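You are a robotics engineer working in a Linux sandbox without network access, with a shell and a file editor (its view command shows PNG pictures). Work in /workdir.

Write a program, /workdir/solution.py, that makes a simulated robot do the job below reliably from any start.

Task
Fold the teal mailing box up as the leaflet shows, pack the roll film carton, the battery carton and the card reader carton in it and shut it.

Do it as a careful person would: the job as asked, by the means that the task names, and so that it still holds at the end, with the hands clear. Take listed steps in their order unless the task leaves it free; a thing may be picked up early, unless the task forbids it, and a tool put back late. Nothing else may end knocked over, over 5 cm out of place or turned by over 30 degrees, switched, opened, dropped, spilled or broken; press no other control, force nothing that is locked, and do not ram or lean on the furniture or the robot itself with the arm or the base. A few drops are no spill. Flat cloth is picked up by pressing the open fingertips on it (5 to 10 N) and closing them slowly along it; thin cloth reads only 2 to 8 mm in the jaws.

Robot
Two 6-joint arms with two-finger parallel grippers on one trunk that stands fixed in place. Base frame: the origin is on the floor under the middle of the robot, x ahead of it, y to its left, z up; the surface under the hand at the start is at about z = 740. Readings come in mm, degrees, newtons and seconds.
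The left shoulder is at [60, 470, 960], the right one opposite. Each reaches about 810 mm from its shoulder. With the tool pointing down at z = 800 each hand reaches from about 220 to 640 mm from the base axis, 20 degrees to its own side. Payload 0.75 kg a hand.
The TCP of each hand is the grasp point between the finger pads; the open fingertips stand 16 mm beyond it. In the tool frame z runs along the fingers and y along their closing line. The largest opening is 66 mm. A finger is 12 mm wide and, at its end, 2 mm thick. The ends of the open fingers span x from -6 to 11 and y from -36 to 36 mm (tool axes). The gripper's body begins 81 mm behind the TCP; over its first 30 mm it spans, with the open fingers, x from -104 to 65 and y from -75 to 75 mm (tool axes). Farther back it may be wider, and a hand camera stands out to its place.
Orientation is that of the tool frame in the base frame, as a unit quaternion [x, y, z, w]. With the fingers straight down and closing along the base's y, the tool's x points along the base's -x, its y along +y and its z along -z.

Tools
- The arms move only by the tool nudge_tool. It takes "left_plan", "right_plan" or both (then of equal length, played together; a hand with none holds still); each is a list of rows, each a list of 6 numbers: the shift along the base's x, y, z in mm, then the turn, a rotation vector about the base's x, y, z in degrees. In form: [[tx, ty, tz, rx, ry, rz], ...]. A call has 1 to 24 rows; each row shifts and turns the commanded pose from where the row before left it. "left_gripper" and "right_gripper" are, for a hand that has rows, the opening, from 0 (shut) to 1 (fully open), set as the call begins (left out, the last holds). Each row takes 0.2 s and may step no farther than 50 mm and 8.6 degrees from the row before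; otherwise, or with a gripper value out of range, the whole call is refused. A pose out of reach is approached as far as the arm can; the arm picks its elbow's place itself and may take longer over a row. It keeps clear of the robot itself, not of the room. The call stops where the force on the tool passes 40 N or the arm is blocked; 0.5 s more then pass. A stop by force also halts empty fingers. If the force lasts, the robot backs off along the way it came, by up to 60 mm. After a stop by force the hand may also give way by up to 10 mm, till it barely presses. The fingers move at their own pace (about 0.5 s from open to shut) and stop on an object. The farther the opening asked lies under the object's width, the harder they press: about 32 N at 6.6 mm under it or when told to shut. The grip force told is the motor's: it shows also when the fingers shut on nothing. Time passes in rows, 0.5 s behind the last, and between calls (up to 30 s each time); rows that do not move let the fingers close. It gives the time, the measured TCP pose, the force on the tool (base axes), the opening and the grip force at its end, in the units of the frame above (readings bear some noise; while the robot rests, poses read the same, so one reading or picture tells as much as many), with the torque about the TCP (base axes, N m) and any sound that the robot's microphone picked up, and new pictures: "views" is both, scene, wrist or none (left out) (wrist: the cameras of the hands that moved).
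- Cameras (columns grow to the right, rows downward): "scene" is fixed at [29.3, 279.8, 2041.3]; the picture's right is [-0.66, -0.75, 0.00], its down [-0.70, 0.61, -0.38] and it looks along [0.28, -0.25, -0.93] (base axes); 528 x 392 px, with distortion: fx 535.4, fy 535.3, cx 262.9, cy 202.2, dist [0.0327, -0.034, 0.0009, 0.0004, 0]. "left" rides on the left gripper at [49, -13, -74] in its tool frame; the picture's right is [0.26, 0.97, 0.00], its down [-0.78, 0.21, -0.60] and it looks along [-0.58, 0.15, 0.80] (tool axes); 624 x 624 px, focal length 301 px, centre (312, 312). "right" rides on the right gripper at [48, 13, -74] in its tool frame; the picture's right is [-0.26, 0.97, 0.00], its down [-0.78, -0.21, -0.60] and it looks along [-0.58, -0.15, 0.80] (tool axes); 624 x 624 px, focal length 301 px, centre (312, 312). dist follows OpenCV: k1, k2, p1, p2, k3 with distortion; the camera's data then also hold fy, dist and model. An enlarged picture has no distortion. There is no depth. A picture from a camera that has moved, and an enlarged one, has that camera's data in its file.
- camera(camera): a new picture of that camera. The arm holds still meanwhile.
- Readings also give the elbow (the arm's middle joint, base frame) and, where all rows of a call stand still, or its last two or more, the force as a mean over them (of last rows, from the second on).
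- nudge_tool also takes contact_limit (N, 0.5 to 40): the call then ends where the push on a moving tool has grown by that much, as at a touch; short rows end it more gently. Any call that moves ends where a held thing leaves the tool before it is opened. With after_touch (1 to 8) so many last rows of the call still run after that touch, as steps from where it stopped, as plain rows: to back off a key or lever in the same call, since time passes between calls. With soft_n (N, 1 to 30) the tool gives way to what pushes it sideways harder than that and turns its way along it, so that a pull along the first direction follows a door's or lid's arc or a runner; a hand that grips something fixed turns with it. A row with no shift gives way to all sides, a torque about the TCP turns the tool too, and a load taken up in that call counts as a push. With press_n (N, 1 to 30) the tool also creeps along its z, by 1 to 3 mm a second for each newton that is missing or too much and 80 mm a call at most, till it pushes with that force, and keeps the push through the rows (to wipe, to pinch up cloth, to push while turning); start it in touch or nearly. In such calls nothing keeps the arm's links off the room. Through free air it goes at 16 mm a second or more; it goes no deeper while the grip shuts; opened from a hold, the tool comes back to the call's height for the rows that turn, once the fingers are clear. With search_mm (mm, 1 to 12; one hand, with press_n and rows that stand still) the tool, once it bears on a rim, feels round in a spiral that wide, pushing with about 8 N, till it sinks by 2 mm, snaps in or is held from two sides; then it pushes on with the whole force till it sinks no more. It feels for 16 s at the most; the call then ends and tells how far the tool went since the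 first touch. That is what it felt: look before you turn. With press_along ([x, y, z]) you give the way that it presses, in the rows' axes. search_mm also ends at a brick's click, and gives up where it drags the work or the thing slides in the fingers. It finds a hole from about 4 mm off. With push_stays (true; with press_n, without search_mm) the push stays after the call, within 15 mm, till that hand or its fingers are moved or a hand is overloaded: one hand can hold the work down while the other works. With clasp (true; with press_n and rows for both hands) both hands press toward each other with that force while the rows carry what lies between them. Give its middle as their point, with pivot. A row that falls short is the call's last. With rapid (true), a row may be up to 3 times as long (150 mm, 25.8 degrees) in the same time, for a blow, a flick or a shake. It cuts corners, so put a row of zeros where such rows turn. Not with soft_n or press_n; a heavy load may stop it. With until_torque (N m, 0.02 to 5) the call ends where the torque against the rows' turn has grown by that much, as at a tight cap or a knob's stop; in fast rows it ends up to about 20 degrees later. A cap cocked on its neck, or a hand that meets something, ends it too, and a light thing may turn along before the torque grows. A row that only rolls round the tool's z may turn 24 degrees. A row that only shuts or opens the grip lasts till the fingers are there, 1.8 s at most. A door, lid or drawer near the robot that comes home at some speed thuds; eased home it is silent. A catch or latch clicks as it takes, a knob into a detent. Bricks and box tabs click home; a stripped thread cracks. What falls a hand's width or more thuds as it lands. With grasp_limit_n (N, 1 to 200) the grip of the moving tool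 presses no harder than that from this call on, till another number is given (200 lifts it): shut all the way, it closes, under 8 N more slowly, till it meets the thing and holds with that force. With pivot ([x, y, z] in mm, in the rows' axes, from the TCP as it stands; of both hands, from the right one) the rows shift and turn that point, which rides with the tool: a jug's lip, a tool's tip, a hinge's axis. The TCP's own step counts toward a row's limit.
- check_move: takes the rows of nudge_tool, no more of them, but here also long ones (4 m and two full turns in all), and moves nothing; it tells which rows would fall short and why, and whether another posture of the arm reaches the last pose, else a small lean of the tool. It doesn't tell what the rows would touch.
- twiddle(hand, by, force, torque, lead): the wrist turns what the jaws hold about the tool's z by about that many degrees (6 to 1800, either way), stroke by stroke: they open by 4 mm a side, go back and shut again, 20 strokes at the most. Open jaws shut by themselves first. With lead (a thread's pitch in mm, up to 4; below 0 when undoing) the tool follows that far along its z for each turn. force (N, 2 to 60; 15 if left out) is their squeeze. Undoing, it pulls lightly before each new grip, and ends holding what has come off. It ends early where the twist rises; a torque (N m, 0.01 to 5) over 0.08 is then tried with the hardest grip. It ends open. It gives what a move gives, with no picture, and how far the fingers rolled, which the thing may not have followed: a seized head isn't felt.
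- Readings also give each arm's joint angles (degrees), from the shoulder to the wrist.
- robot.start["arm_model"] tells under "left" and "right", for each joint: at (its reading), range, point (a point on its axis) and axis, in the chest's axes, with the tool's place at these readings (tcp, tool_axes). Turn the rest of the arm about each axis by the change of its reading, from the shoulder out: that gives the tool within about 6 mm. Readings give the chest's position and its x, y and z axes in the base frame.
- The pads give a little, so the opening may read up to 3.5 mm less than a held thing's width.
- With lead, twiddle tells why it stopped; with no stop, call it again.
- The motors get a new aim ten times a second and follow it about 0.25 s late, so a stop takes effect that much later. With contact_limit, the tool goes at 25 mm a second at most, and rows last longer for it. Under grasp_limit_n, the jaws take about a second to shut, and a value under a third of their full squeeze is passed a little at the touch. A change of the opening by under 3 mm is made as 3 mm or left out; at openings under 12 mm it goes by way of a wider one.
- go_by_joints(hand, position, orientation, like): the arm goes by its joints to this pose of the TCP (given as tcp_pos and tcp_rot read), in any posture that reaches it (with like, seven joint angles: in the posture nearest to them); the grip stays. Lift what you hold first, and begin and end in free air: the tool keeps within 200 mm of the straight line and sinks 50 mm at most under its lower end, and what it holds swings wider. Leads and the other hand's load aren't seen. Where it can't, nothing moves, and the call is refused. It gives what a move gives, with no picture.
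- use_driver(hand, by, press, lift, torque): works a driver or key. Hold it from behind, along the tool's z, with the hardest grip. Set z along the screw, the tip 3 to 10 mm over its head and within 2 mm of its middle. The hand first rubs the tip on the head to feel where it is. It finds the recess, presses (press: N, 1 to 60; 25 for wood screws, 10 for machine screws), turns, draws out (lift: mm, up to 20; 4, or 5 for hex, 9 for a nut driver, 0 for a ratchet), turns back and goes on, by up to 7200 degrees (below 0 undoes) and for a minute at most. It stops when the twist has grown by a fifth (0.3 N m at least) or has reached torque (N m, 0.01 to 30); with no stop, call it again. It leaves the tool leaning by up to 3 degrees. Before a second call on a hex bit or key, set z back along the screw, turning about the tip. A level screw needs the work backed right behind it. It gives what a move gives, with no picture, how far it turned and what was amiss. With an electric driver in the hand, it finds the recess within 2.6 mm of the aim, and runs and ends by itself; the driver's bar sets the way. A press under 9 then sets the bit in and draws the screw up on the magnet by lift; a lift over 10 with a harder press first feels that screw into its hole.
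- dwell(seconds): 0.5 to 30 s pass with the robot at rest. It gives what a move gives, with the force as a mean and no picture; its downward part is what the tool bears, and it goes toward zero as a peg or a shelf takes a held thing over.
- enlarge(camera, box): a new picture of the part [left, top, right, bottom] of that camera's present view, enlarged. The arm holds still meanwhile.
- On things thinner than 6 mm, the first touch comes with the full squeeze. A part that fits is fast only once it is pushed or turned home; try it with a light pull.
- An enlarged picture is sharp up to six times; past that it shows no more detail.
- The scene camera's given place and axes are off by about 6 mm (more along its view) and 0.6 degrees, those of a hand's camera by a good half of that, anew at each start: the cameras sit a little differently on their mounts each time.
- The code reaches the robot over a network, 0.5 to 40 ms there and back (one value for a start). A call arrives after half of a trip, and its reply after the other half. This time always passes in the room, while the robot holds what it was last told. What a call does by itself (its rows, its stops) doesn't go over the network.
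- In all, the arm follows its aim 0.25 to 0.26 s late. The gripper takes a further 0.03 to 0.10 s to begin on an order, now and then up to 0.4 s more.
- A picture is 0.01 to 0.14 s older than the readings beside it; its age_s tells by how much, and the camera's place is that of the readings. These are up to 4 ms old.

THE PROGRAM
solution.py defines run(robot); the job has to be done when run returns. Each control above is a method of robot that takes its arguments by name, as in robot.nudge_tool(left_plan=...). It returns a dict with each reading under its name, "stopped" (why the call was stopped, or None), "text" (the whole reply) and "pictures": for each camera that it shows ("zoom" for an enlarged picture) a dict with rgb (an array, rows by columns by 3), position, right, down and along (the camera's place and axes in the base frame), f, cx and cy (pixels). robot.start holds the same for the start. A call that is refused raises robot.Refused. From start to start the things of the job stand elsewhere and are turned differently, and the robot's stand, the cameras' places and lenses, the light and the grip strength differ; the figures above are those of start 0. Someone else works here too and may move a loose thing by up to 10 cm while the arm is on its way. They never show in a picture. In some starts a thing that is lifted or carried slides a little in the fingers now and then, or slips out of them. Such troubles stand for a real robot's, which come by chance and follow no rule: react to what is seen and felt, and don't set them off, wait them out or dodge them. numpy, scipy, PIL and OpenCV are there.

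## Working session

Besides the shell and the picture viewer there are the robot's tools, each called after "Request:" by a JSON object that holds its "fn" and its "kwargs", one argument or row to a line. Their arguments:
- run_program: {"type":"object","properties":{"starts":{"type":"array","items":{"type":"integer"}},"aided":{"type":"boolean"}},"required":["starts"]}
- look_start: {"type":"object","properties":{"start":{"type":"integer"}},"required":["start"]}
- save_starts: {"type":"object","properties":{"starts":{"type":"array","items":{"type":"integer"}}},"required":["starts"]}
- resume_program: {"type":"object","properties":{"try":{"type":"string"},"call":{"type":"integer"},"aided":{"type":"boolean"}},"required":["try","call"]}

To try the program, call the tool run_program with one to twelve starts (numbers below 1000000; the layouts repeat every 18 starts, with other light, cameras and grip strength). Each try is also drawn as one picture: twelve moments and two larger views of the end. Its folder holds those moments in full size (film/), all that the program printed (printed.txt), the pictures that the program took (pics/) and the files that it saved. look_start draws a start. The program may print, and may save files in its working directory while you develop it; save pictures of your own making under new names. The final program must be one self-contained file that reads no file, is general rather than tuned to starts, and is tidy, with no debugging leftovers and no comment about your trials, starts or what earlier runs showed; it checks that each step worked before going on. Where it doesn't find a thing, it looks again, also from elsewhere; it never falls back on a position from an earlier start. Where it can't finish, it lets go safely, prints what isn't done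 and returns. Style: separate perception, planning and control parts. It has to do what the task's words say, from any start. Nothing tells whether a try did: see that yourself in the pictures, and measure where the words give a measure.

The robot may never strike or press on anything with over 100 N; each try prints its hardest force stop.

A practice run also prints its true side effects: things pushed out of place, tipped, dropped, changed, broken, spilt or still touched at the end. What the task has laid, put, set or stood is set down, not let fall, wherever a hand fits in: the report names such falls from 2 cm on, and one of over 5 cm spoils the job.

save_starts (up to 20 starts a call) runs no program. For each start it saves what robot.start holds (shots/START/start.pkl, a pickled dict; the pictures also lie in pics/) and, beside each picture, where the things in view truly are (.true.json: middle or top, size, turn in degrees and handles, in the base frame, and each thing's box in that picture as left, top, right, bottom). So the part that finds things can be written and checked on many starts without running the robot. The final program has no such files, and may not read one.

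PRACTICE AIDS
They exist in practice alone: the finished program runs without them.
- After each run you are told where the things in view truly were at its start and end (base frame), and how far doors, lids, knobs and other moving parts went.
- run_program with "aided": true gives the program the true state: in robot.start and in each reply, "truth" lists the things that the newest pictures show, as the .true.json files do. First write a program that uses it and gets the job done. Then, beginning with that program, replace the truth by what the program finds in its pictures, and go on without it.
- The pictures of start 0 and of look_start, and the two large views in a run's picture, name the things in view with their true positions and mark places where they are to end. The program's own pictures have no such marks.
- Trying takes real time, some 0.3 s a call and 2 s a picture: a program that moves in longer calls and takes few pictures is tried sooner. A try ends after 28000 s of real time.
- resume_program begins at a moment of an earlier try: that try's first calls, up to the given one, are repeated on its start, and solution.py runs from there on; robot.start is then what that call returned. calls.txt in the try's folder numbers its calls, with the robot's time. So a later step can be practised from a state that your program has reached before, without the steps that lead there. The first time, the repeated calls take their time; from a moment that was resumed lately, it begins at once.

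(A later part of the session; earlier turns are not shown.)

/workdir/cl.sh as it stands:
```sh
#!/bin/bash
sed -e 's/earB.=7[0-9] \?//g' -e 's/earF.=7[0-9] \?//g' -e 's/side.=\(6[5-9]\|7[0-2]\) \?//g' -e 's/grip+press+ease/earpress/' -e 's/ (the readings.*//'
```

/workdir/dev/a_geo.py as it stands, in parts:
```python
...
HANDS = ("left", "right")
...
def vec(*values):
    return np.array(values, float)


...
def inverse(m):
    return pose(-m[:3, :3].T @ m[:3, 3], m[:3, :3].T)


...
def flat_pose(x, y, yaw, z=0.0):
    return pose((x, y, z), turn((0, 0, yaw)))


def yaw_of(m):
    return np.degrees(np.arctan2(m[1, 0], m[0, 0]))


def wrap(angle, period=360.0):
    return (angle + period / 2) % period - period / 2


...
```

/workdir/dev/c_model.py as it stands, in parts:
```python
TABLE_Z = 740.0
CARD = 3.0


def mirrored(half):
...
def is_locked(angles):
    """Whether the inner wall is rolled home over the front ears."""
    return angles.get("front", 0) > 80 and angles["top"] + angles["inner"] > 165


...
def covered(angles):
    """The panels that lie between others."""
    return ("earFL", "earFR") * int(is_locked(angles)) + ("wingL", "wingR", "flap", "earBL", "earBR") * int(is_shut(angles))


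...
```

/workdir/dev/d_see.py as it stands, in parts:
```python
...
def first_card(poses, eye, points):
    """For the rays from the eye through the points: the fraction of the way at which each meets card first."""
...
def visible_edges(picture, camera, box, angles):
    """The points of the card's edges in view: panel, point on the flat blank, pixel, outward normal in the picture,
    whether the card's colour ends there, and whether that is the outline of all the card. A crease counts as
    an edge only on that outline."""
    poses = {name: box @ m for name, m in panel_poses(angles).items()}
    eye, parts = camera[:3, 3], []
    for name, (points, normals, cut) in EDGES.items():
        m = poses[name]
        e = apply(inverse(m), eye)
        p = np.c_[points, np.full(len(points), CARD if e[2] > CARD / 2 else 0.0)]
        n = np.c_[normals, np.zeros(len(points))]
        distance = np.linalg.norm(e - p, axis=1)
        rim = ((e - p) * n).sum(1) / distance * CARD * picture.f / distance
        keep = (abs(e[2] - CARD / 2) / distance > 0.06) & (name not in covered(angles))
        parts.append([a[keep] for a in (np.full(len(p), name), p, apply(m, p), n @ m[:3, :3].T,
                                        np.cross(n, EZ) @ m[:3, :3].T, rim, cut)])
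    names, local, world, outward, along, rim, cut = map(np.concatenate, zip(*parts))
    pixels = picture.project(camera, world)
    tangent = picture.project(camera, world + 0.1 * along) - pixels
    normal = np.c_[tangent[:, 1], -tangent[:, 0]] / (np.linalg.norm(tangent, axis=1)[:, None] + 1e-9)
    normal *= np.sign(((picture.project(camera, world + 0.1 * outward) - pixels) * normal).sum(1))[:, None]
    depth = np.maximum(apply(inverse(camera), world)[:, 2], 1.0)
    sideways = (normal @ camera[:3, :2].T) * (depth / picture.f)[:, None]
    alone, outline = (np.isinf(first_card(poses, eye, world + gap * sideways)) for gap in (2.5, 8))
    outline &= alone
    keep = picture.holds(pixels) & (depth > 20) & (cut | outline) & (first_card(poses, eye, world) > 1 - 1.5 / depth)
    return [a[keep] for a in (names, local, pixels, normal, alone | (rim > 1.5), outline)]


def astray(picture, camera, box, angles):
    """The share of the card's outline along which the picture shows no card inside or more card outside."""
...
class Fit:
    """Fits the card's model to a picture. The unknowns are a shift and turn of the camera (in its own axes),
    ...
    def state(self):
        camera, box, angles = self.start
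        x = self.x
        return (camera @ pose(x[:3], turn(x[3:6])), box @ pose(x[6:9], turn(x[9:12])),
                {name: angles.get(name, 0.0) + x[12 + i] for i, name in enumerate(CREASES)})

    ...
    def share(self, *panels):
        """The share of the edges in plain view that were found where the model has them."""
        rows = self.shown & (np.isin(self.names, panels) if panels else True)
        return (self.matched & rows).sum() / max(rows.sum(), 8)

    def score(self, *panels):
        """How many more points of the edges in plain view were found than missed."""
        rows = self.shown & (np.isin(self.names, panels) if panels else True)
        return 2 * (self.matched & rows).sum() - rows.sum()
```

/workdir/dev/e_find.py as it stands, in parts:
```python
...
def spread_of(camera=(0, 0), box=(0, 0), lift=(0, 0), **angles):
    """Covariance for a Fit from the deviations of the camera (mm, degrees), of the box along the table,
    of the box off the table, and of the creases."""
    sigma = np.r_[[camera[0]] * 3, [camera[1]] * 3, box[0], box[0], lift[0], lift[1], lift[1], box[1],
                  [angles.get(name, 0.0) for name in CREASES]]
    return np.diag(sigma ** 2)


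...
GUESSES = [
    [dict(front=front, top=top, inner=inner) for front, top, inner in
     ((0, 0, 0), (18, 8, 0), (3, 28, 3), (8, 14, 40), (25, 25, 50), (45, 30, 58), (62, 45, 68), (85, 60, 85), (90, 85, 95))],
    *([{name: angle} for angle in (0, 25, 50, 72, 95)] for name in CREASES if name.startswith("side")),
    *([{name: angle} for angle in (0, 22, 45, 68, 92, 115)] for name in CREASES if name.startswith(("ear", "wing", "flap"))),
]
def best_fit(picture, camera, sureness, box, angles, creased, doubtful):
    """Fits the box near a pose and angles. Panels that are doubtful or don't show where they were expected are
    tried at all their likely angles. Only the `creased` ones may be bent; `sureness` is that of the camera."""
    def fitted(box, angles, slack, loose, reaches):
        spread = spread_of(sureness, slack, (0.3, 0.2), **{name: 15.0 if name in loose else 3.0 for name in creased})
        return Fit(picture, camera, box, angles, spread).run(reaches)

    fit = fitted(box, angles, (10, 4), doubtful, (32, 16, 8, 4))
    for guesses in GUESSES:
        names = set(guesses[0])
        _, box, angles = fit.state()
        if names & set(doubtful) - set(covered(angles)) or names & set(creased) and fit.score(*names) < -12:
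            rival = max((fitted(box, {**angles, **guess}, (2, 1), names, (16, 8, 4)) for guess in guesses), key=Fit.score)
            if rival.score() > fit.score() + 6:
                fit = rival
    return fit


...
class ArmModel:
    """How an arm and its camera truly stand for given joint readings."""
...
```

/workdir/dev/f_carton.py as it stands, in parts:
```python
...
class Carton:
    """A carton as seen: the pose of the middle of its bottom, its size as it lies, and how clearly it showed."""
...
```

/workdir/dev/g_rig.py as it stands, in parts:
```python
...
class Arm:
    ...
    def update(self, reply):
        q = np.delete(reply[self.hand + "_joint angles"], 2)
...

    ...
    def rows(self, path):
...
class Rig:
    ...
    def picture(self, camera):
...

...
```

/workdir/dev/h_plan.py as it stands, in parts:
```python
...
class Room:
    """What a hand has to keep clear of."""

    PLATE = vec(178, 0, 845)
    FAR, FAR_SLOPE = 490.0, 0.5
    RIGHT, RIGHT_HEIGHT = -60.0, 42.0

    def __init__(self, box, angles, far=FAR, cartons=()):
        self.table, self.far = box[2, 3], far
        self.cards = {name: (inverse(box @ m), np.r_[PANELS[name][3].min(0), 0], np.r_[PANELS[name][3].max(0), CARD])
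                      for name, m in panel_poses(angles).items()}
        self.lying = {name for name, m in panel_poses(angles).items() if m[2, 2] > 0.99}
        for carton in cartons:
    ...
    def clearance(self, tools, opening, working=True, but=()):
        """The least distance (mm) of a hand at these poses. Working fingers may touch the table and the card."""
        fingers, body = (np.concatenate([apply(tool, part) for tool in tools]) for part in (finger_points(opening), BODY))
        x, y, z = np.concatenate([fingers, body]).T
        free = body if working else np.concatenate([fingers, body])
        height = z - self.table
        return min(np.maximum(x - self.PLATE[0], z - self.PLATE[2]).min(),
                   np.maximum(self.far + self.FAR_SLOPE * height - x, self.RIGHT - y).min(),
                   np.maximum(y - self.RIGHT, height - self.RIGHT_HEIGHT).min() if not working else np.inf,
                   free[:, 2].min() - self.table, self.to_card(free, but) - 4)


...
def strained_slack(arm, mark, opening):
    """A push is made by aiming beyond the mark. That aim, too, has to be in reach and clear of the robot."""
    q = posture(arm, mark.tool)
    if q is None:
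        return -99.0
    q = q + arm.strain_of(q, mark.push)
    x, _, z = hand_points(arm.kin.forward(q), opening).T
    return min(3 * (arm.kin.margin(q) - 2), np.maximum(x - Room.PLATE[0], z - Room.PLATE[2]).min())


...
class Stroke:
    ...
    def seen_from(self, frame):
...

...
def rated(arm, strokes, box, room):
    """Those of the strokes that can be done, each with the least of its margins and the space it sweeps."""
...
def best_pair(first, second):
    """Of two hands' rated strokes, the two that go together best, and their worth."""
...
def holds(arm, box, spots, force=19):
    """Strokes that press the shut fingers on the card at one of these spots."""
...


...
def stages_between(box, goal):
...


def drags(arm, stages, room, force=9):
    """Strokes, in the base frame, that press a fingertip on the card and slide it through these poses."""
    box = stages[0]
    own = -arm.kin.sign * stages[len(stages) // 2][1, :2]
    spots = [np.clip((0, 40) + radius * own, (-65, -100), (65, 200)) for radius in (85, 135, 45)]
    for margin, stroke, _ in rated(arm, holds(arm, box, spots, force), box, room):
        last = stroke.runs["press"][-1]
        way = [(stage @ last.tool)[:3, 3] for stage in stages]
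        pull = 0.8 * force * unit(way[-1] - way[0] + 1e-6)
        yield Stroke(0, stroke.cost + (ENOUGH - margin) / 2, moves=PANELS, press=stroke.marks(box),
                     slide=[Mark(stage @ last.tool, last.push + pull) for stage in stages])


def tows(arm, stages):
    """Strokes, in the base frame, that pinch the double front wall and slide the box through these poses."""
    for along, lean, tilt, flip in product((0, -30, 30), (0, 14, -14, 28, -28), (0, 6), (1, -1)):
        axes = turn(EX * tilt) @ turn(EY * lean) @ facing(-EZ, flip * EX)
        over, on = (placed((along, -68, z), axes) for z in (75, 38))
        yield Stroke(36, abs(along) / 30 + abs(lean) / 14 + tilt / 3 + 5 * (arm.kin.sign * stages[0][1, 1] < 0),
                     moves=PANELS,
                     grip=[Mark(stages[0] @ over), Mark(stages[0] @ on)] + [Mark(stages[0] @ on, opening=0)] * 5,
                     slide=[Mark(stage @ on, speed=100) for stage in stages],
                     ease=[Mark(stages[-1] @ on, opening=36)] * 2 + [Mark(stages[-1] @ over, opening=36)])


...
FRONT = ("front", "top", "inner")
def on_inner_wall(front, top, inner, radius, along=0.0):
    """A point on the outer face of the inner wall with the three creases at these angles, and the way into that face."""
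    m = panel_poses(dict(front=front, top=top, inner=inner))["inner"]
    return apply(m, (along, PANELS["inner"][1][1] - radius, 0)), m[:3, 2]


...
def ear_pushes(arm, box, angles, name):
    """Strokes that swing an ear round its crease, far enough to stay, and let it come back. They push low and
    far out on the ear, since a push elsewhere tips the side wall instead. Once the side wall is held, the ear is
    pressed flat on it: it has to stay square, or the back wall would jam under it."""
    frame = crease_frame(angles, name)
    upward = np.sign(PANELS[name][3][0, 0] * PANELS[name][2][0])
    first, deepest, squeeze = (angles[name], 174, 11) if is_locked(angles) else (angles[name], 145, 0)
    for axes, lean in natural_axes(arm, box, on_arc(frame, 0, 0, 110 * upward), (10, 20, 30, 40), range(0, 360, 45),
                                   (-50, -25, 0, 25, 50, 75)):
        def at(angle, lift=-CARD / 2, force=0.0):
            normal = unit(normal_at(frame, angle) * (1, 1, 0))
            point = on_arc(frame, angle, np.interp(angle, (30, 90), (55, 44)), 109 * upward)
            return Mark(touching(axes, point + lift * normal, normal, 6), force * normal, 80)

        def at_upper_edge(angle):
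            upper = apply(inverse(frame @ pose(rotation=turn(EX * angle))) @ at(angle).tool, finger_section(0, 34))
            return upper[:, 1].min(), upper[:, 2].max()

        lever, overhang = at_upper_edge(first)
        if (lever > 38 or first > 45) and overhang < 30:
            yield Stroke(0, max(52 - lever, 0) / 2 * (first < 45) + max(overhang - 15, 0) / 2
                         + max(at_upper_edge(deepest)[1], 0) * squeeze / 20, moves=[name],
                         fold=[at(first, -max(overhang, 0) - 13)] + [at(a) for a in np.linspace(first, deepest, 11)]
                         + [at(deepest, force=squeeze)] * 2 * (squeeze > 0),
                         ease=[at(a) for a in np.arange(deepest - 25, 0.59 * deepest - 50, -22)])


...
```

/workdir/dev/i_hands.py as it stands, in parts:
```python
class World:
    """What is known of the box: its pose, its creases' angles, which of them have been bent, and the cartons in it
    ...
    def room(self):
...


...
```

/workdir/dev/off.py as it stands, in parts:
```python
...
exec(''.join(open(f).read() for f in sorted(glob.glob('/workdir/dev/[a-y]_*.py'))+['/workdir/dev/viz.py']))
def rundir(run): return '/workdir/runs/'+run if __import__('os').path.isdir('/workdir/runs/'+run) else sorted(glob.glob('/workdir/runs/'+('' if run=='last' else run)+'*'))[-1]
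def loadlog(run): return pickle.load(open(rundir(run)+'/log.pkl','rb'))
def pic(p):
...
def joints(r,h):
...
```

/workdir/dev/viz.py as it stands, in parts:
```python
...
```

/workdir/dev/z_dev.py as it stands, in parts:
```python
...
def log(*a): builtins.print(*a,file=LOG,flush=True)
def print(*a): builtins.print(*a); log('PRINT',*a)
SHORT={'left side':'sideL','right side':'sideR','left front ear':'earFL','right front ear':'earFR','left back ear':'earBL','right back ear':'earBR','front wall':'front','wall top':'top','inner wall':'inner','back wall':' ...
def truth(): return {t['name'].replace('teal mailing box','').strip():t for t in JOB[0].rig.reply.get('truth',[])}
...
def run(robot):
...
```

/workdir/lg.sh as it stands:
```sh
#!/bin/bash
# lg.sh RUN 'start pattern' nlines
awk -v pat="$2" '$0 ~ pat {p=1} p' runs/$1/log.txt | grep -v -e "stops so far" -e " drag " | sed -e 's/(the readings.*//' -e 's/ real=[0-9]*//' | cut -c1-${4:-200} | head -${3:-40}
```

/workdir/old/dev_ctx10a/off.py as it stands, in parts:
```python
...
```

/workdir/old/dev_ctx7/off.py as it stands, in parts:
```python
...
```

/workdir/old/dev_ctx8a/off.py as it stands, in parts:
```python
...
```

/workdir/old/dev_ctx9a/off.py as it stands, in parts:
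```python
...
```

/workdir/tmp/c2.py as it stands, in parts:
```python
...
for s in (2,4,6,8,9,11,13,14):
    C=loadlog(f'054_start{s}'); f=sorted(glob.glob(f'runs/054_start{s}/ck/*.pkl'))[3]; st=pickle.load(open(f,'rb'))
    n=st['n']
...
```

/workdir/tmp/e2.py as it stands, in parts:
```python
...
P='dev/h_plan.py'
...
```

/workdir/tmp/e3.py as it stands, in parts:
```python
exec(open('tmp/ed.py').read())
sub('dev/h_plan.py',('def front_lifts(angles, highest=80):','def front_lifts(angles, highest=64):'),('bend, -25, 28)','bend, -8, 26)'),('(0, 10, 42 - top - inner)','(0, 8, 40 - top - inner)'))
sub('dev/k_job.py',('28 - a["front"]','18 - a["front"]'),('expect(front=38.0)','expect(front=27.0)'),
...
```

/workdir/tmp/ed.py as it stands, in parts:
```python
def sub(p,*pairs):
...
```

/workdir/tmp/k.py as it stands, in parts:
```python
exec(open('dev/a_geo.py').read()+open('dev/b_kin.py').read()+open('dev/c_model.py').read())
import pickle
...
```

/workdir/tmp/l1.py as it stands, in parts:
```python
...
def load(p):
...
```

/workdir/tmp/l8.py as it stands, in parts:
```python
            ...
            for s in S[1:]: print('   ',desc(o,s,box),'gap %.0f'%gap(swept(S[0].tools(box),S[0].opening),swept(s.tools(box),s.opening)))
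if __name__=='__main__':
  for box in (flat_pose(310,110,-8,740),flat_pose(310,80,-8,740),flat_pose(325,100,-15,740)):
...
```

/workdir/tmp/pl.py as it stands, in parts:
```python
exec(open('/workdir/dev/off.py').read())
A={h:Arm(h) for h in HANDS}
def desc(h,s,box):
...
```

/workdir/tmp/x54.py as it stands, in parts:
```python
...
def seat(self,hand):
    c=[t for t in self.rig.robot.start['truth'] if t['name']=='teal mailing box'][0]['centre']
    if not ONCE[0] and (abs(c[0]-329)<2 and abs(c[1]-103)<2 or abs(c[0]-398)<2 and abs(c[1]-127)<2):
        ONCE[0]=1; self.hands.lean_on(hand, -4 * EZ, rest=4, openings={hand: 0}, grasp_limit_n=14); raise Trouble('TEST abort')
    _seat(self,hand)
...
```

View /workdir/tmp/t.png

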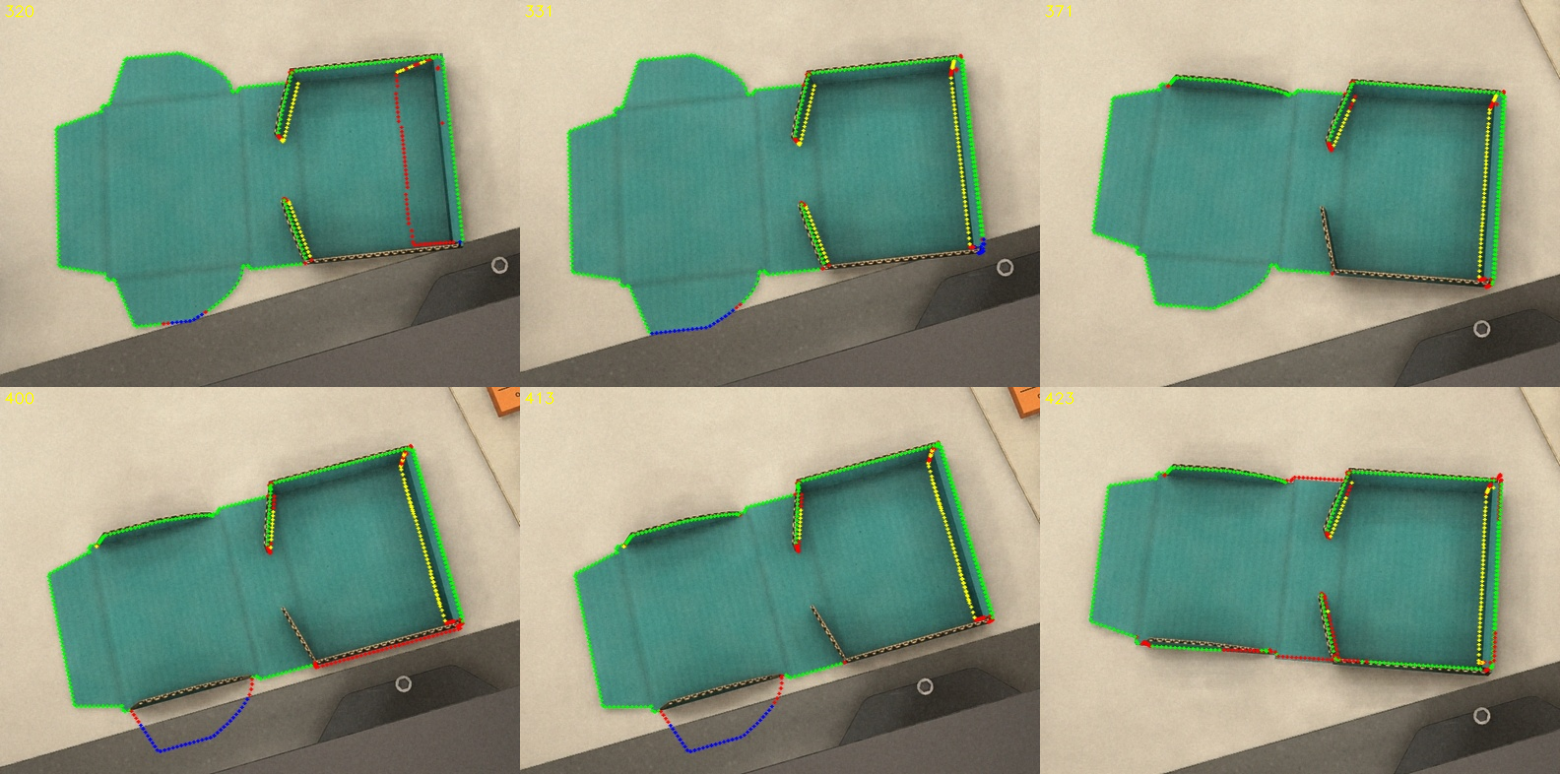

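```bash
cd /workdir && cp -r dev old/dev_ctx11a && cat > tmp/reg.py <<'E'
# regression of best_fit on recorded fits: python3 tmp/reg.py 'glob' [only]
import os; os.environ['OMP_NUM_THREADS']='1'; os.environ['OPENBLAS_NUM_THREADS']='1'
exec(open('/workdir/dev/off.py').read())
cv2.setNumThreads(1)
SHORT={'left side':'sideL','right side':'sideR','left front ear':'earFL','right front ear':'earFR','left back ear':'earBL','right back ear':'earBR','front wall':'front','wall top':'top','inner wall':'inner','back wall':'back','lid':'lid','lid flap':'flap','left lid wing':'wingL','right lid wing':'wingR'}
def one(run):
    C=pickle.load(open(run+'/log.pkl','rb')); known={}; T=[]
    for c in C:
        for t in c[2].get('truth',[]):
            n=t['name'].replace('teal mailing box','').strip()
            if n in SHORT: known[SHORT[n]]=t['now']
            if n=='': known['box']=(*t['centre'][:2],t['yaw'])
        T.append(dict(known))
    base=int(os.path.basename(sorted(glob.glob(run+'/ck/*.pkl'))[0])[:3]); base=0 if base<30 else base
    out=[];offs=[];rows=[]
    for f in sorted(glob.glob(run+'/fits/*.pkl')):
        n=int(os.path.basename(f)[:3]); args,pics=pickle.load(open(f,'rb'))
        p=pic(list(pics.values())[0]); t=T[n-base-1]; args=list(args); doubt=args[5]
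        # start from the truth for creases that weren't touched, so that errors don't carry over
        args[3]={k:(t[k] if k in t and k not in doubt and k in args[4] and abs(t[k]-v)>6 and k not in('top','inner') else v) for k,v in args[3].items()}
        fit=best_fit(p,*args); c,b,an=fit.state()
        rows.append((n,fit.share(),astray(p,c,b,an),np.r_[b[:2,3],yaw_of(b)]-t['box'],{k:(round(an[k]),round(t[k])) for k in an if k in t and abs(an[k]-t[k])>9 and k not in covered(an) and not(k in('top','inner') and is_locked(an) and is_locked({**an,**t}))},doubt))
    med=np.median([r[3] for r in rows],0); bad=0
    for n,sh,a,d,err,doubt in rows:
        d=d-med; d[2]=wrap(d[2])
        if err or np.abs(d[:2]).max()>3 or abs(d[2])>1.2 or sh-2*a<0.45: out.append(f'{os.path.basename(run)} #{n} {sh:.2f} {a:.2f} {d} {err} {doubt}'); bad+=1
    return out,len(rows),bad
if __name__=='__main__':
    from multiprocessing import Pool
    runs=sorted(sum((glob.glob('/workdir/runs/'+g) for g in sys.argv[1:]),[]))
    with Pool(2) as P: R=P.map(one,runs,1)
    for o,_,_ in R: print('\n'.join(o)) if o else None
    print(sum(r[1] for r in R),'fits',sum(r[2] for r in R),'flagged')
E
time python3 tmp/reg.py '054_*' > tmp/reg0.txt; cut -c1-170 tmp/reg0.txt | awk 'NR<=200' | awk '{k=$1 $NF; c[$1]++; if(c[$1]<=9) print}' ; tail -1 tmp/reg0.txt
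```

```text
054_start11 #209 0.86 0.02 [-0.6 -0.7 -0.1] {'top': (28, 1), 'inner': (4, 29)} ()
054_start11 #352 0.78 0.16 [ 0.4 -0.1  0.3] {'wingL': (0, 91)} ('wingL',)
054_start11 #361 0.78 0.16 [ 0.1 -0.1 -0.1] {'wingL': (18, 91)} ('wingL',)
054_start11 #422 0.83 0.02 [ 2.  -0.6  0.2] {'earBR': (115, 93)} ('earBR',)
054_start11 #532 0.89 0.05 [ 4.4 -2.3  0.3] {'lid': (109, 94)} ('back', 'lid', 'flap', 'wingL', 'wingR')
054_start13 #191 0.92 0.02 [-1.4 -0.3 -0.4] {'inner': (2, 18)} ('inner', 'top', 'front')
054_start13 #200 0.88 0.02 [-0.6  0.1 -0.2] {'inner': (2, 18)} ()
054_start13 #211 0.87 0.02 [-0.7 -0.4 -0. ] {'top': (14, 1)} ('front', 'top', 'inner')
054_start13 #223 0.85 0.02 [-0.1 -0.6  0. ] {'top': (11, 1)} ('front', 'top', 'inner')
054_start13 #260 0.90 0.03 [ 0.3 -0.   0.1] {'front': (39, 56), 'top': (23, 2)} ('front', 'top', 'inner')
054_start13 #263 0.82 0.03 [-0.2 -0.  -0. ] {'top': (17, 2)} ()
054_start13 #266 0.82 0.03 [ 0. -0.  0.] {'top': (17, 2)} ()
054_start13 #269 0.82 0.03 [ 0. -0.  0.] {'top': (17, 2)} ()
054_start13 #272 0.81 0.03 [ 0. -0.  0.] {'top': (17, 2)} ('earFL',)
054_start14 #261 0.87 0.01 [-0.1 -0.6 -0.7] {'top': (32, 17), 'inner': (55, 69)} ('front', 'top', 'inner')
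054_start14 #264 0.86 0.01 [-0.2 -0.6 -0.7] {'top': (30, 17), 'inner': (57, 69)} ()
054_start14 #267 0.87 0.01 [-0.2 -0.6 -0.7] {'top': (30, 17), 'inner': (57, 69)} ()
054_start14 #270 0.87 0.01 [-0.2 -0.6 -0.7] {'top': (30, 17), 'inner': (57, 69)} ()
054_start14 #320 0.80 0.01 [-0.6 -0.3  0.2] {'top': (55, 86), 'inner': (80, 93)} ('front', 'top', 'inner')
054_start14 #328 0.78 0.03 [-0.7  0.2 -0.7] {'top': (55, 86), 'inner': (80, 93)} ()
054_start14 #371 0.87 0.16 [ 0.4  0.  -0.2] {'sideL': (72, 89)} ()
054_start14 #400 0.85 0.06 [-0.   0.   0.2] {'wingL': (0, 92)} ()
054_start14 #402 0.85 0.06 [0.1 0.  0.2] {'wingL': (0, 92)} ()
054_start4 #51 0.89 0.04 [0.1 0.1 0.2] {'sideR': (0, 19)} ('sideR',)
054_start4 #276 0.80 0.05 [ 0.2 -0.3  0. ] {'top': (24, 2), 'inner': (46, 56)} ('front', 'top', 'inner')
054_start4 #279 0.81 0.05 [ 0.3 -0.3  0. ] {'top': (25, 2), 'inner': (45, 56)} ()
054_start4 #282 0.81 0.05 [ 0.3 -0.3  0. ] {'top': (25, 2), 'inner': (45, 56)} ()
054_start4 #285 0.82 0.05 [ 0.3 -0.3  0. ] {'top': (25, 2), 'inner': (45, 56)} ()
054_start4 #288 0.87 0.04 [ 0.2 -0.3 -0. ] {'top': (20, 2), 'inner': (38, 56)} ('front', 'top', 'inner')
054_start4 #291 0.86 0.04 [ 0.2 -0.3 -0. ] {'top': (20, 2), 'inner': (38, 56)} ()
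054_start4 #294 0.86 0.04 [ 0.3 -0.3 -0. ] {'top': (20, 2), 'inner': (38, 56)} ()
054_start4 #297 0.86 0.04 [ 0.3 -0.3  0. ] {'top': (20, 2), 'inner': (38, 56)} ()
054_start6 #193 0.92 0.02 [-0.1 -0.5  0.1] {'earBL': (92, 74)} ('earBL',)
054_start6 #358 0.85 0.03 [ 0.4 -0.  -0.1] {'top': (26, 14), 'inner': (56, 68)} ('front', 'top', 'inner')
054_start6 #361 0.85 0.03 [ 0.3 -0.1 -0.1] {'top': (28, 14), 'inner': (54, 68)} ()
054_start6 #364 0.85 0.03 [ 0.3 -0.1 -0.1] {'top': (28, 14), 'inner': (54, 68)} ()
054_start6 #367 0.84 0.03 [ 0.3 -0.1 -0.1] {'top': (28, 14), 'inner': (55, 68)} ()
054_start6 #412 0.86 0.03 [ 0.1  0.4 -0.2] {'top': (27, 14), 'inner': (56, 68)} ('front', 'top', 'inner')
054_start6 #415 0.85 0.02 [ 0.1  0.5 -0.2] {'top': (27, 14), 'inner': (56, 68)} ()
054_start6 #418 0.85 0.03 [ 0.   0.4 -0.2] {'top': (27, 14), 'inner': (56, 68)} ()
054_start6 #421 0.85 0.03 [ 0.1  0.5 -0.2] {'top': (27, 14), 'inner': (56, 68)} ()
054_start8 #63 0.91 0.04 [-0.3 -0.9  0.3] {'sideR': (-5, 35)} ('sideR',)
367 fits 87 flagged
367 fits 87 flagged
real	1m20.943s
user	2m34.431s
sys	0m0.556s
```

```bash
cd /workdir && cat > tmp/c3.py <<'E'
exec(open('dev/off.py').read())
def dbg(run,n,show=None):
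    args,pics=pickle.load(open(f'runs/{run}/fits/{n:03d}.pkl','rb')); p=pic(list(pics.values())[0])
    camera,sureness,box,angles,creased,doubtful=args
    def fitted(box, angles, slack, loose, reaches):
        spread = spread_of(sureness, slack, (0.3, 0.2), **{name: 15.0 if name in loose else 3.0 for name in creased})
        return Fit(p, camera, box, angles, spread).run(reaches)
    s=lambda a,N:' '.join(f'{k}={a[k]:.0f}' for k in N)
    fit=fitted(box,angles,(10,4),doubtful,(32,16,8,4)); N=show or doubtful
    print(run,n,'start',box[:2,3],s(angles,N),'->',fit.state()[1][:2,3],s(fit.state()[2],N),fit.score(),fit.score(*N))
    _,box,angles=fit.state()
    for g in GUESSES:
        if set(g[0])&set(N):
            for guess in g:
                f=fitted(box,{**angles,**guess},(2,1),set(guess),(16,8,4)); print('   ',list(guess.values()),s(f.state()[2],N),f.score(),f.score(*guess))
if __name__=='__main__':
    dbg('054_start14',320); dbg('054_start11',352); dbg('054_start11',422); dbg('054_start6',193); dbg('054_start13',260); dbg('054_start4',288)
E
python3 tmp/c3.py
```

```text
054_start14 320 start [327.3 126.2] front=90 top=86 inner=94 -> [328.  123.5] front=88 top=91 inner=99 177 -35
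    [0, 0, 0] front=0 top=0 inner=0 185 -18
    [18, 8, 0] front=18 top=8 inner=0 184 -19
    [3, 28, 3] front=3 top=28 inner=3 184 -19
    [8, 14, 40] front=8 top=14 inner=40 181 -22
    [25, 25, 50] front=25 top=25 inner=50 105 -99
    [45, 30, 58] front=50 top=34 inner=61 181 -56
    [62, 45, 68] front=62 top=48 inner=70 105 -130
    [85, 60, 85] front=89 top=55 inner=80 231 -2
    [90, 85, 95] front=88 top=90 inner=100 178 -35
054_start11 352 start [346.2  59.8] wingL=92 -> [346.   59.4] wingL=92 237 -70
    [0] wingL=-0 264 -41
    [22] wingL=22 264 -41
    [45] wingL=45 262 -41
    [68] wingL=68 264 -41
    [92] wingL=92 237 -70
    [115] wingL=115 208 -70
054_start11 422 start [332.4  42.5] earBR=92 -> [340.5  37.9] earBR=94 288 -12
    [0] earBR=12 265 -32
    [22] earBR=12 270 -30
    [45] earBR=43 286 -37
    [68] earBR=68 270 -40
    [92] earBR=94 296 -10
    [115] earBR=115 326 0
054_start6 193 start [396.5 155.5] earBL=72 -> [396.6 155.5] earBL=72 390 0
    [0] earBL=9 363 -29
    [22] earBL=13 360 -33
    [45] earBL=46 366 -35
    [68] earBL=68 389 0
    [92] earBL=92 399 0
    [115] earBL=115 338 -51
054_start13 260 start [319.8 116.4] front=52 top=40 inner=65 -> [319.8 140.1] front=41 top=39 inner=64 70 -57
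    [0, 0, 0] front=-3 top=-2 inner=-2 146 14
    [18, 8, 0] front=19 top=8 inner=0 57 -67
    [3, 28, 3] front=-13 top=19 inner=-5 139 7
    [8, 14, 40] front=37 top=23 inner=46 180 51
    [25, 25, 50] front=39 top=22 inner=45 176 47
    [45, 30, 58] front=42 top=37 inner=65 74 -55
    [62, 45, 68] front=68 top=49 inner=71 95 -45
    [85, 60, 85] front=89 top=61 inner=86 31 -89
    [90, 85, 95] front=89 top=84 inner=94 -1 -130
054_start4 288 start [319.2 148.5] front=52 top=25 inner=45 -> [319.1 148.5] front=53 top=20 inner=38 272 72
    [0, 0, 0] front=2 top=-0 inner=-0 142 -53
    [18, 8, 0] front=20 top=8 inner=-0 148 -49
    [3, 28, 3] front=5 top=28 inner=3 144 -51
    [8, 14, 40] front=9 top=14 inner=40 144 -53
    [25, 25, 50] front=28 top=25 inner=50 114 -83
    [45, 30, 58] front=53 top=17 inner=41 269 72
    [62, 45, 68] front=49 top=43 inner=67 184 -5
    [85, 60, 85] front=84 top=53 inner=78 103 -69
    [90, 85, 95] front=95 top=85 inner=95 134 -55
```

```bash
cd /workdir && cat tmp/ed.py && cat > tmp/e1.py <<'E'
exec(open('/workdir/tmp/ed.py').read())
sub('dev/c_model.py',('CARD = 3.0\n','CARD = 3.0\nPLATE_X, PLATE_Z = 178.0, 845.0  # the front edge of the plate that carries the arms\n'))
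sub('dev/h_plan.py',('    PLATE = vec(178, 0, 845)\n',''),('np.maximum(x - self.PLATE[0], z - self.PLATE[2])','np.maximum(x - PLATE_X, z - PLATE_Z)'),
    ('np.maximum(x - Room.PLATE[0], z - Room.PLATE[2])','np.maximum(x - PLATE_X, z - PLATE_Z)'))
sub('dev/d_see.py',('/ distance > 0.06)','/ distance > 0.13)'),
 ('''    keep = picture.holds(pixels) & (depth > 20) & (cut | outline) & (first_card(poses, eye, world) > 1 - 1.5 / depth)
''','''    keep = picture.holds(pixels) & (depth > 20) & (cut | outline) & (first_card(poses, eye, world) > 1 - 1.5 / depth)
    if eye[2] > PLATE_Z:
        keep &= world[:, 0] + (eye[0] - world[:, 0]) * (PLATE_Z - world[:, 2]) / (eye[2] - world[:, 2]) > PLATE_X + 10
'''))
sub('dev/e_find.py',('((0, 0, 0), (18, 8, 0), (3, 28, 3), (8, 14, 40), (25, 25, 50), (45, 30, 58), (62, 45, 68), (85, 60, 85), (90, 85, 95))',
 '((0, 0, 0), (0, 1, 24), (1, 3, 46), (20, 2, 0), (25, 3, 47), (40, 3, 50), (55, 3, 54), (55, 17, 68), (55, 40, 70), (90, 86, 94))'),
 ('''        spread = spread_of(sureness, slack, (0.3, 0.2), **{name: 15.0 if name in loose else 3.0 for name in creased})
''','''        spread = spread_of(sureness, slack, (0.3, 0.2),
                           **{name: 15.0 if name in loose and name != "top" else 3.0 for name in creased})
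'''),
 ('''    fit = fitted(box, angles, (10, 4), doubtful, (32, 16, 8, 4))
''','''    fit = fitted(fitted(box, angles, (10, 4), (), (32, 16, 8)).state()[1], angles, (3, 1.5), doubtful, (16, 8, 4))
'''),
 ('if rival.score() > fit.score() + 6:','if rival.score() > fit.score() + 6 and rival.score(*names) > 8:'))
E
python3 tmp/e1.py && time python3 tmp/reg.py '054_*' > tmp/reg1.txt; grep -v ' ()$' tmp/reg1.txt | cut -c1-170; grep ' ()$' tmp/reg1.txt | grep -v "'top'" | cut -c1-150
```

```text
def sub(p,*pairs):
    s=open(p).read()
    for a,b in pairs:
        assert s.count(a)==1,(p,a,s.count(a)); s=s.replace(a,b)
    open(p,'w').write(s)
def between(p,a,b,new):
    s=open(p).read(); i=s.index(a); j=s.index(b,i) if b else len(s); open(p,'w').write(s[:i]+new+s[j:])
054_start11 #361 0.78 0.17 [-0.  -0.1 -0.2] {'wingL': (18, 91)} ('wingL',)
054_start13 #191 0.93 0.02 [-1.3 -0.3 -0.4] {'inner': (38, 18)} ('inner', 'top', 'front')
054_start13 #211 0.87 0.02 [-0.6 -0.3  0. ] {'inner': (36, 46)} ('front', 'top', 'inner')
054_start13 #223 0.85 0.02 [-0.1 -0.6  0. ] {'top': (14, 1), 'inner': (35, 46)} ('front', 'top', 'inner')
054_start13 #260 0.90 0.03 [ 0.1 -0.   0.1] {'front': (45, 56), 'inner': (58, 47)} ('front', 'top', 'inner')
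054_start13 #272 0.82 0.03 [ 0. -0.  0.] {'top': (17, 2)} ('earFL',)
054_start13 #284 0.82 0.03 [0.3 0.1 0.1] {'front': (43, 56), 'top': (21, 2)} ('front', 'top', 'inner')
054_start13 #296 0.82 0.03 [0.3 0.1 0.1] {'front': (43, 56), 'top': (21, 2)} ('front', 'top', 'inner')
054_start13 #308 0.82 0.03 [0.3 0.  0.1] {'front': (44, 56), 'inner': (59, 47)} ('front', 'top', 'inner')
054_start13 #320 0.82 0.03 [0.3 0.1 0.1] {'front': (44, 56), 'top': (21, 2)} ('front', 'top', 'inner')
054_start14 #432 0.68 0.15 [ 3.  -0.7  0.4] {'wingL': (18, 91)} ('wingL',)
054_start14 #462 0.77 0.02 [ 3.1 -0.4  0.2] {} ('flap',)
054_start4 #51 0.89 0.04 [0.1 0.1 0.2] {'sideR': (0, 19)} ('sideR',)
054_start4 #310 0.80 0.01 [-0.2 -0.  -0.5] {'top': (17, 1), 'inner': (34, 49), 'earFL': (61, 80)} ('earFL',)
054_start4 #322 0.81 0.01 [-0.3 -0.  -0.5] {'top': (17, 1), 'inner': (33, 49)} ('sideL',)
054_start4 #334 0.81 0.01 [-0.3 -0.  -0.5] {'top': (17, 1), 'inner': (32, 49)} ('sideL',)
054_start4 #346 0.81 0.01 [-0.3 -0.  -0.5] {'top': (18, 1), 'inner': (32, 49)} ('sideL',)
054_start4 #358 0.81 0.01 [-0.3  0.  -0.5] {'top': (18, 1), 'inner': (32, 49)} ('sideL',)
054_start6 #358 0.86 0.03 [ 0.2 -0.1 -0.2] {'top': (4, 14)} ('front', 'top', 'inner')
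054_start6 #412 0.86 0.03 [-0.1  0.4 -0.3] {'top': (4, 14)} ('front', 'top', 'inner')
054_start6 #424 0.86 0.03 [ 0.   0.4 -0.2] {'top': (27, 14), 'inner': (56, 68)} ('front', 'top', 'inner')
054_start6 #436 0.85 0.03 [ 0.   0.4 -0.2] {'top': (25, 14), 'inner': (57, 68)} ('front', 'top', 'inner')
054_start6 #448 0.85 0.03 [-0.   0.4 -0.2] {'top': (24, 14), 'inner': (58, 68)} ('front', 'top', 'inner')
054_start8 #63 0.91 0.04 [-0.3 -0.9  0.3] {'sideR': (-5, 35)} ('sideR',)
367 fits 75 flagged
054_start13 #200 0.88 0.02 [-0.6  0.1 -0.2] {'inner': (2, 18)} ()
real	1m29.879s
user	2m49.199s
sys	0m0.435s
```

```bash
cd /workdir && cat >> tmp/pl.py <<'E'
def ck(path):
    st=pickle.load(open('/workdir/runs/'+path,'rb'))
    for h,a in st['arms'].items():
        a=dict(a); A[h].model=ArmModel(h,a.pop('errors')); A[h].__dict__.update(a)
    w=World(); w.__dict__.update(st['world']); w.packed={k:Carton(**c) for k,c in w.packed.items()}
    return w
E
cat > tmp/e2.py <<'E'
exec(open('/workdir/tmp/ed.py').read())
sub('dev/h_plan.py',('for radius in (85, 135, 45)]','for radius in (85, 135, 45, 5, -50, 185)]'),
 ('np.clip((0, 40) + radius * own, (-65, -100), (65, 200))','np.clip((0, 40) + radius * own, (-65, -100), (65, 225))'))
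E
python3 tmp/e2.py; cat > tmp/c4.py <<'E'
exec(open('tmp/pl.py').read())
for path,goal in (('054_start4/ck/276.pkl',(320,110,-10)),('054_start6/ck/358.pkl',(320,110,-10)),('054_start9/ck/192.pkl',(395,155,7)),('054_start9/ck/269.pkl',(320,110,-10)),('054_start13/ck/260.pkl',(320,110,-10)),('054_start14/ck/261.pkl',(320,110,-10))):
    w=ck(path); t0=time.time(); stages=stages_between(w.box,flat_pose(*goal,w.box[2,3])); room=w.room()
    R=[rated(arm,drags(arm,stages,room),np.eye(4),room) for arm in A.values()]
    worth,*S=best_pair(*R)
    print(path,w.box[:2,3],{k:round(w.angles[k]) for k in FRONT},[len(r) for r in R],round(worth,1) if worth>-99 else None,'%.1fs'%(time.time()-t0))
    for h,s in zip(HANDS,S):
        if s: print('    ',desc(h,s.seen_from(inverse(w.box)),w.box))
E
python3 tmp/c4.py
```

```text
054_start4/ck/276.pkl [319.1 148.6] {'front': 52, 'top': 25, 'inner': 45} [181, 0] None 2.3s
054_start6/ck/358.pkl [327.1 123.1] {'front': 50, 'top': 28, 'inner': 54} [196, 3] -8.1 2.5s
     left tip [-11. 119.  16.] z [ 0.  -0.2 -1. ] x [ 0.1 -1.   0.2] q [ 35.  21. 126.  17.  29. 110.] slack 17 cost 0.5
     right tip [ 2. 39. 18.] z [ 0.2  0.6 -0.8] x [-0.2 -0.8 -0.6] q [67. 61. 53.  0. 31.  0.] slack 5 cost 12.5
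054_start9/ck/192.pkl [322.5 111.8] {'front': 23, 'top': 7, 'inner': 45} [195, 0] None 2.9s
054_start9/ck/269.pkl [400.4 152.4] {'front': 22, 'top': 6, 'inner': 44} [204, 0] None 2.5s
054_start13/ck/260.pkl [320.2 140. ] {'front': 39, 'top': 22, 'inner': 44} [180, 2] -12.7 2.4s
     left tip [-13. 124.  15.] z [ 0.1 -0.5 -0.9] x [ 1.   0.1 -0. ] q [ 23.  20. 137.  69.  27. 140.] slack 17 cost 1.4
     right tip [ 1. 35. 15.] z [ 0.2  0.6 -0.8] x [-1.   0.3 -0. ] q [67. 64. 49.  0. 32. 89.] slack 2 cost 13.3
054_start14/ck/261.pkl [327.4 126.2] {'front': 51, 'top': 30, 'inner': 57} [180, 0] None 2.4s
```

```bash
cd /workdir && ./lg.sh 054_start6 '== #367' 44 190 | ./cl.sh | grep -v earpress | sed -e 's/earB.=6. //g'; ./lg.sh 054_start14 '== #270' 50 190 | ./cl.sh | grep -v earpress
```

```text
== #367 t=849 locking the inner wall 2
  worth 0.2
  #370 press L[3 26 4] e[1 0 -0] F[1 -0 18] o0.0 T 332 125 -5 front=52 inner=68 top=14
  #371 press_harder L[3 26 4] e[1 0 -0] F[2 -1 24] o0.0 T 332 125 -5 front=52 inner=68 top=14
  #373 tip R[44 -94 72] e[-2 3 3] F[-8 -16 1] o23.9 T 332 125 -5 front=56 inner=68 top=14
  #374 tip R[44 -84 71] e[-2 2 2] F[-8 -16 -0] o44.0 T 332 125 -5 front=63 inner=73 top=15
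  #375 tip R[44 -61 61] e[-2 2 4] F[-8 -14 7] o64.5 T 332 125 -5 front=84 inner=72 earFL=109 earFR=109 top=15
  #390 press L[1 101 3] e[1 1 -0] F[3 -2 23] o0.0 T 333 124 -5 front=83 inner=77 earFL=112 earFR=88 sideR=78 top=15
  #391 press_harder L[2 101 3] e[1 1 -0] F[4 -3 28] o0.0 T 333 124 -5 front=83 inner=77 earFL=112 earFR=88 sideR=78 top=15
  #392 roll_front R[45 -53 52] e[-2 3 3] F[-8 -14 6] o64.5 T 333 124 -5 front=90 inner=77 earFL=125 earFR=98 sideR=79 top=15
  #393 roll_front R[46 -50 49] e[-1 5 13] F[-7 -13 17] o63.9 T 333 124 -5 front=93 inner=74 earFL=129 earFR=102 sideR=79 top=18
  #394 roll_front R[45 -46 50] e[-1 9 25] F[-10 -18 18] o54.6 T 333 124 -5 front=93 inner=74 earFL=130 earFR=103 sideR=80 top=19
  #395 roll_front R[45 -45 50] e[-1 11 32] F[-11 -21 21] o51.5 T 333 124 -5 front=92 inner=81 earFL=130 earFR=102 sideR=80 top=14
  #396 roll_front R[45 -46 51] e[-1 16 34] F[-7 -10 17] o50.5 T 333 124 -5 front=92 inner=84 earFL=130 earFR=102 sideR=80 top=11
  #397 pinch R[47 -54 57] e[0 13 37] F[-4 -7 24] o29.8 T 333 125 -5 front=92 inner=86 earFL=129 earFR=102 sideR=80 top=10
  #399 lean_on R[47 -55 57] e[1 13 37] F[8 18 31] o29.1 T 333 125 -5 front=92 inner=85 earFL=130 earFR=103 sideR=80 top=11
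  #402 press L[-67 -68 61] e[-1 0 1] F[-0 -1 24] o0.0 T 333 125 -5 front=92 inner=86 earFL=131 sideL=85 earFR=103 sideR=81 top=12
  #403 press_harder L[-67 -67 61] e[-1 1 1] F[-2 3 24] o0.0 T 333 125 -5 front=92 inner=85 earFL=131 sideL=85 earFR=103 sideR=81 top=13
  #404 !! left hand out of reach, approached as far as the arm can: row 1 (row 1: the arm would meet the robot's body; short by 9.0 mm and 1.0 degrees)
  #404 press_harder L[-67 -67 61] e[-1 1 1] F[-2 3 24] o0.0 T 333 125 -5 front=92 inner=84 earFL=131 sideL=85 earFR=103 sideR=81 top=14
  #406 undo R[49 -46 51] e[2 11 33] F[6 13 13] o44.0 T 335 127 -5 front=92 inner=82 earFL=114 sideL=82 earFR=100 sideR=80 top=15
  #407 undo R[49 -46 48] e[2 7 22] F[8 16 6] o55.8 T 336 131 -4 front=92 inner=81 earFL=113 sideL=83 earFR=100 sideR=81 top=16
  #408 undo R[46 -101 101] e[-0 0 -1] F[8 16 -2] o63.9 T 334 133 -4 front=53 inner=68 top=14
PRINT While locking the inner wall: a pose was out of the left hand's reach
  #412 fit 0.83 as 0.03 box [328.7 131.5] -4.6 front=51 top=27 inner=56 earBL=92 earFR=87 | T 334 133 -4 earBL=62
== #412 t=927 sliding the box 0 (array([320., 110.]), -10)
PRINT While sliding the box: the hands can't slide the card
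  #415 fit 0.82 as 0.03 box [328.8 131.6] -4.6 front=51 top=27 inner=56 earBL=92 earFR=86 | T 334 133 -4 earBL=62
== #415 t=933 sliding the box 0 (array([324.4, 120.8]), -7)
PRINT While sliding the box: the hands can't slide the card
  #418 fit 0.83 as 0.03 box [328.8 131.5] -4.6 front=51 top=27 inner=56 earBL=92 earFR=86 | T 334 133 -4 earBL=62
== #418 t=936 sliding the box 0 (array([326.6, 126.1]), -6)
PRINT While sliding the box: the hands can't slide the card
  #421 fit 0.84 as 0.03 box [328.8 131.6] -4.6 front=51 top=27 inner=56 earBL=92 | T 334 133 -4 earBL=62
== #421 t=940 locking the inner wall 3
PRINT While locking the inner wall: the hands find no way to share the work
== #270 t=610 locking the inner wall 2
  worth 1.2
  #273 press L[2 25 5] e[-0 -0 1] F[-2 3 23] o0.0 T 330 128 -8 front=53 inner=69 top=17
  #274 press_harder L[2 25 4] e[0 -0 1] F[-1 2 35] o0.0 T 330 128 -8 front=53 inner=69 top=17
  #276 tip R[45 -91 71] e[-2 3 3] F[-8 -14 1] o24.0 T 330 128 -8 front=57 inner=69 top=17
  #277 tip R[45 -83 71] e[-2 2 2] F[-7 -16 1] o43.8 T 330 128 -8 front=62 inner=73 top=18
  #278 tip R[45 -61 61] e[-1 2 5] F[-5 -9 8] o64.5 T 330 128 -8 front=83 inner=71 earFL=109 earFR=110 top=17
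  #293 press L[1 97 4] e[1 -3 1] F[0 1 27] o0.0 T 329 125 -7 front=84 inner=79 earFL=88 earFR=88 sideR=79 top=17
  #294 press_harder L[2 98 4] e[1 -3 1] F[0 0 30] o0.0 T 329 125 -7 front=84 inner=79 earFL=88 earFR=88 sideR=79 top=17
  #295 roll_front R[46 -55 48] e[-0 1 -1] F[-7 -16 6] o64.2 T 329 125 -7 front=91 inner=80 earFL=99 earFR=99 sideR=80 top=17
  #296 roll_front R[47 -53 45] e[1 2 9] F[-7 -15 14] o63.9 T 329 125 -7 front=92 inner=83 earFL=99 earFR=99 sideR=81 top=16
  #297 roll_front R[46 -50 42] e[0 6 17] F[-8 -17 17] o54.0 T 329 125 -7 front=91 inner=91 earFL=98 earFR=98 sideR=82 top=14
  #298 !! stopped in row 2 (right hand): the held thing left the tool; the commanded pose is now the measured one
  #298 roll_front R[47 -56 26] e[1 1 8] F[-6 -11 1] o41.1 T 330 125 -7 front=89 inner=107 earFL=90 earFR=90 sideR=84 top=27
  #299 roll_front R[48 -59 25] e[1 3 7] F[-7 -18 8] o32.4 T 330 125 -7 front=89 inner=112 earFL=90 earFR=90 sideR=85 top=30
  #300 pinch R[45 -65 24] e[-1 3 4] F[-1 -1 12] o24.9 T 328 124 -8 front=89 inner=114 earFL=90 earFR=90 sideR=86 top=38
  #302 lean_on R[45 -70 16] e[-1 -2 -3] F[3 6 9] o8.7 T 330 127 -9/1 front=90 inner=121 earFL=90 sideL=88 earFR=90 sideR=88 top=58
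  #306 press L[-67 -68 60] e[-1 -0 0] F[2 -2 18] o0.0 T 330 127 -9/2 front=90 inner=119 earFL=90 sideL=88 earFR=90 sideR=88 top=61
  #307 press_harder L[-68 -68 60] e[-2 -0 0] F[3 -7 26] o0.0 T 330 127 -9/2 front=90 inner=117 earFL=90 sideL=88 earFR=90 sideR=88 top=62
  #308 press_harder L[-68 -68 60] e[-2 0 -0] F[5 -5 29] o0.0 T 330 127 -9/2 front=90 inner=114 earFL=90 sideL=88 earFR=90 sideR=88 top=66
  #309 !! heard: click, click
  #309 lean_on R[44 -71 14] e[-2 -4 -6] F[-2 -6 10] o9.0 T 330 126 -9/1 front=90 inner=100 earFL=90 sideL=89 earFR=90 sideR=89 top=80
  #310 lean_on R[44 -72 10] e[-2 -4 -10] F[4 7 14] o9.0 T 330 126 -9/1 front=90 inner=98 earFL=90 sideL=89 earFR=90 sideR=89 top=82
  #311 lean_on R[43 -73 3] e[-3 -6 -17] F[7 16 19] o9.0 T 331 125 -10 front=90 inner=96 earFL=90 sideL=89 earFR=90 sideR=89 top=84
  #312 lean_on R[43 -73 3] e[-4 -6 -16] F[9 21 -0] o9.0 T 331 125 -10 front=90 inner=96 earFL=90 sideL=89 earFR=90 sideR=89 top=85
  #313 lean_on R[45 -69 15] e[-1 -1 -4] F[-2 -2 -5] o20.1 T 330 126 -10 front=90 inner=93 earFL=90 sideL=89 earFR=90 sideR=89 top=87
  #315 ease R[47 -69 12] e[0 -1 -4] F[7 19 -4] o40.2 T 330 126 -10 front=90 inner=93 earFL=90 sideL=89 earFR=90 sideR=89 top=86
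  #316 ease R[45 -66 70] e[-1 -2 -5] F[-1 -2 -6] o50.1 T 330 126 -10 front=90 inner=93 earFL=90 sideL=89 earFR=90 sideR=89 top=86
  #320 fit 0.80 as 0.01 box [328.  123.4] -9.4 front=89 top=55 inner=80 sideL=90 earFL=90 sideR=89 earFR=90 | T 330 126 -10 
== #320 t=692 sliding the box 0 (array([320., 110.]), -10)
  #328 fit 0.78 as 0.03 box [321.9 111. ] -9.3 front=89 top=55 inner=80 sideL=90 earFL=90 sideR=89 earFR=90 | T 324 113 -9 
== #328 t=714 locking the inner wall 3
PRINT While locking the inner wall: the hands find no way to share the work
  #331 fit 0.90 as 0.03 box [321.9 111. ] -9.3 front=88 top=95 inner=85 sideL=91 earFL=90 sideR=89 earFR=90 | T 324 113 -9 
== #331 t=717 sliding the box 0 (array([335.,  50.]), 10)
  worth 9.6
  worth 14.0
  #335 grip R[0 -68 39] e[0 0 1] F[2 4 3] o36.0 T 324 113 -9 front=90 inner=93 earFL=90 sideL=89 earFR=90 sideR=89 top=86
  #336 grip R[-1 -69 36] e[-1 -1 -2] F[0 -2 5] o9.6 T 323 113 -10/1 front=90 inner=94 earFL=90 sideL=89 earFR=90 sideR=89 top=87
  #337 slide R[44 -123 37] e[-1 -1 -1] F[7 14 -3] o9.0 T 337 54 10/3 front=90 inner=94 earFL=90 sideL=89 earFR=90 sideR=89 top=87
  #338 ease R[44 -123 74] e[-1 -1 -1] F[-2 -2 -6] o36.0 T 337 54 10 front=90 inner=94 earFL=90 sideL=89 earFR=90 sideR=89 top=85
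  #341 fit 0.83 as 0.02 box [335.1  51.7] 9.8 front=87 top=95 inner=85 sideL=91 earFL=90 sideR=89 earFR=90 | T 337 54 10 
```

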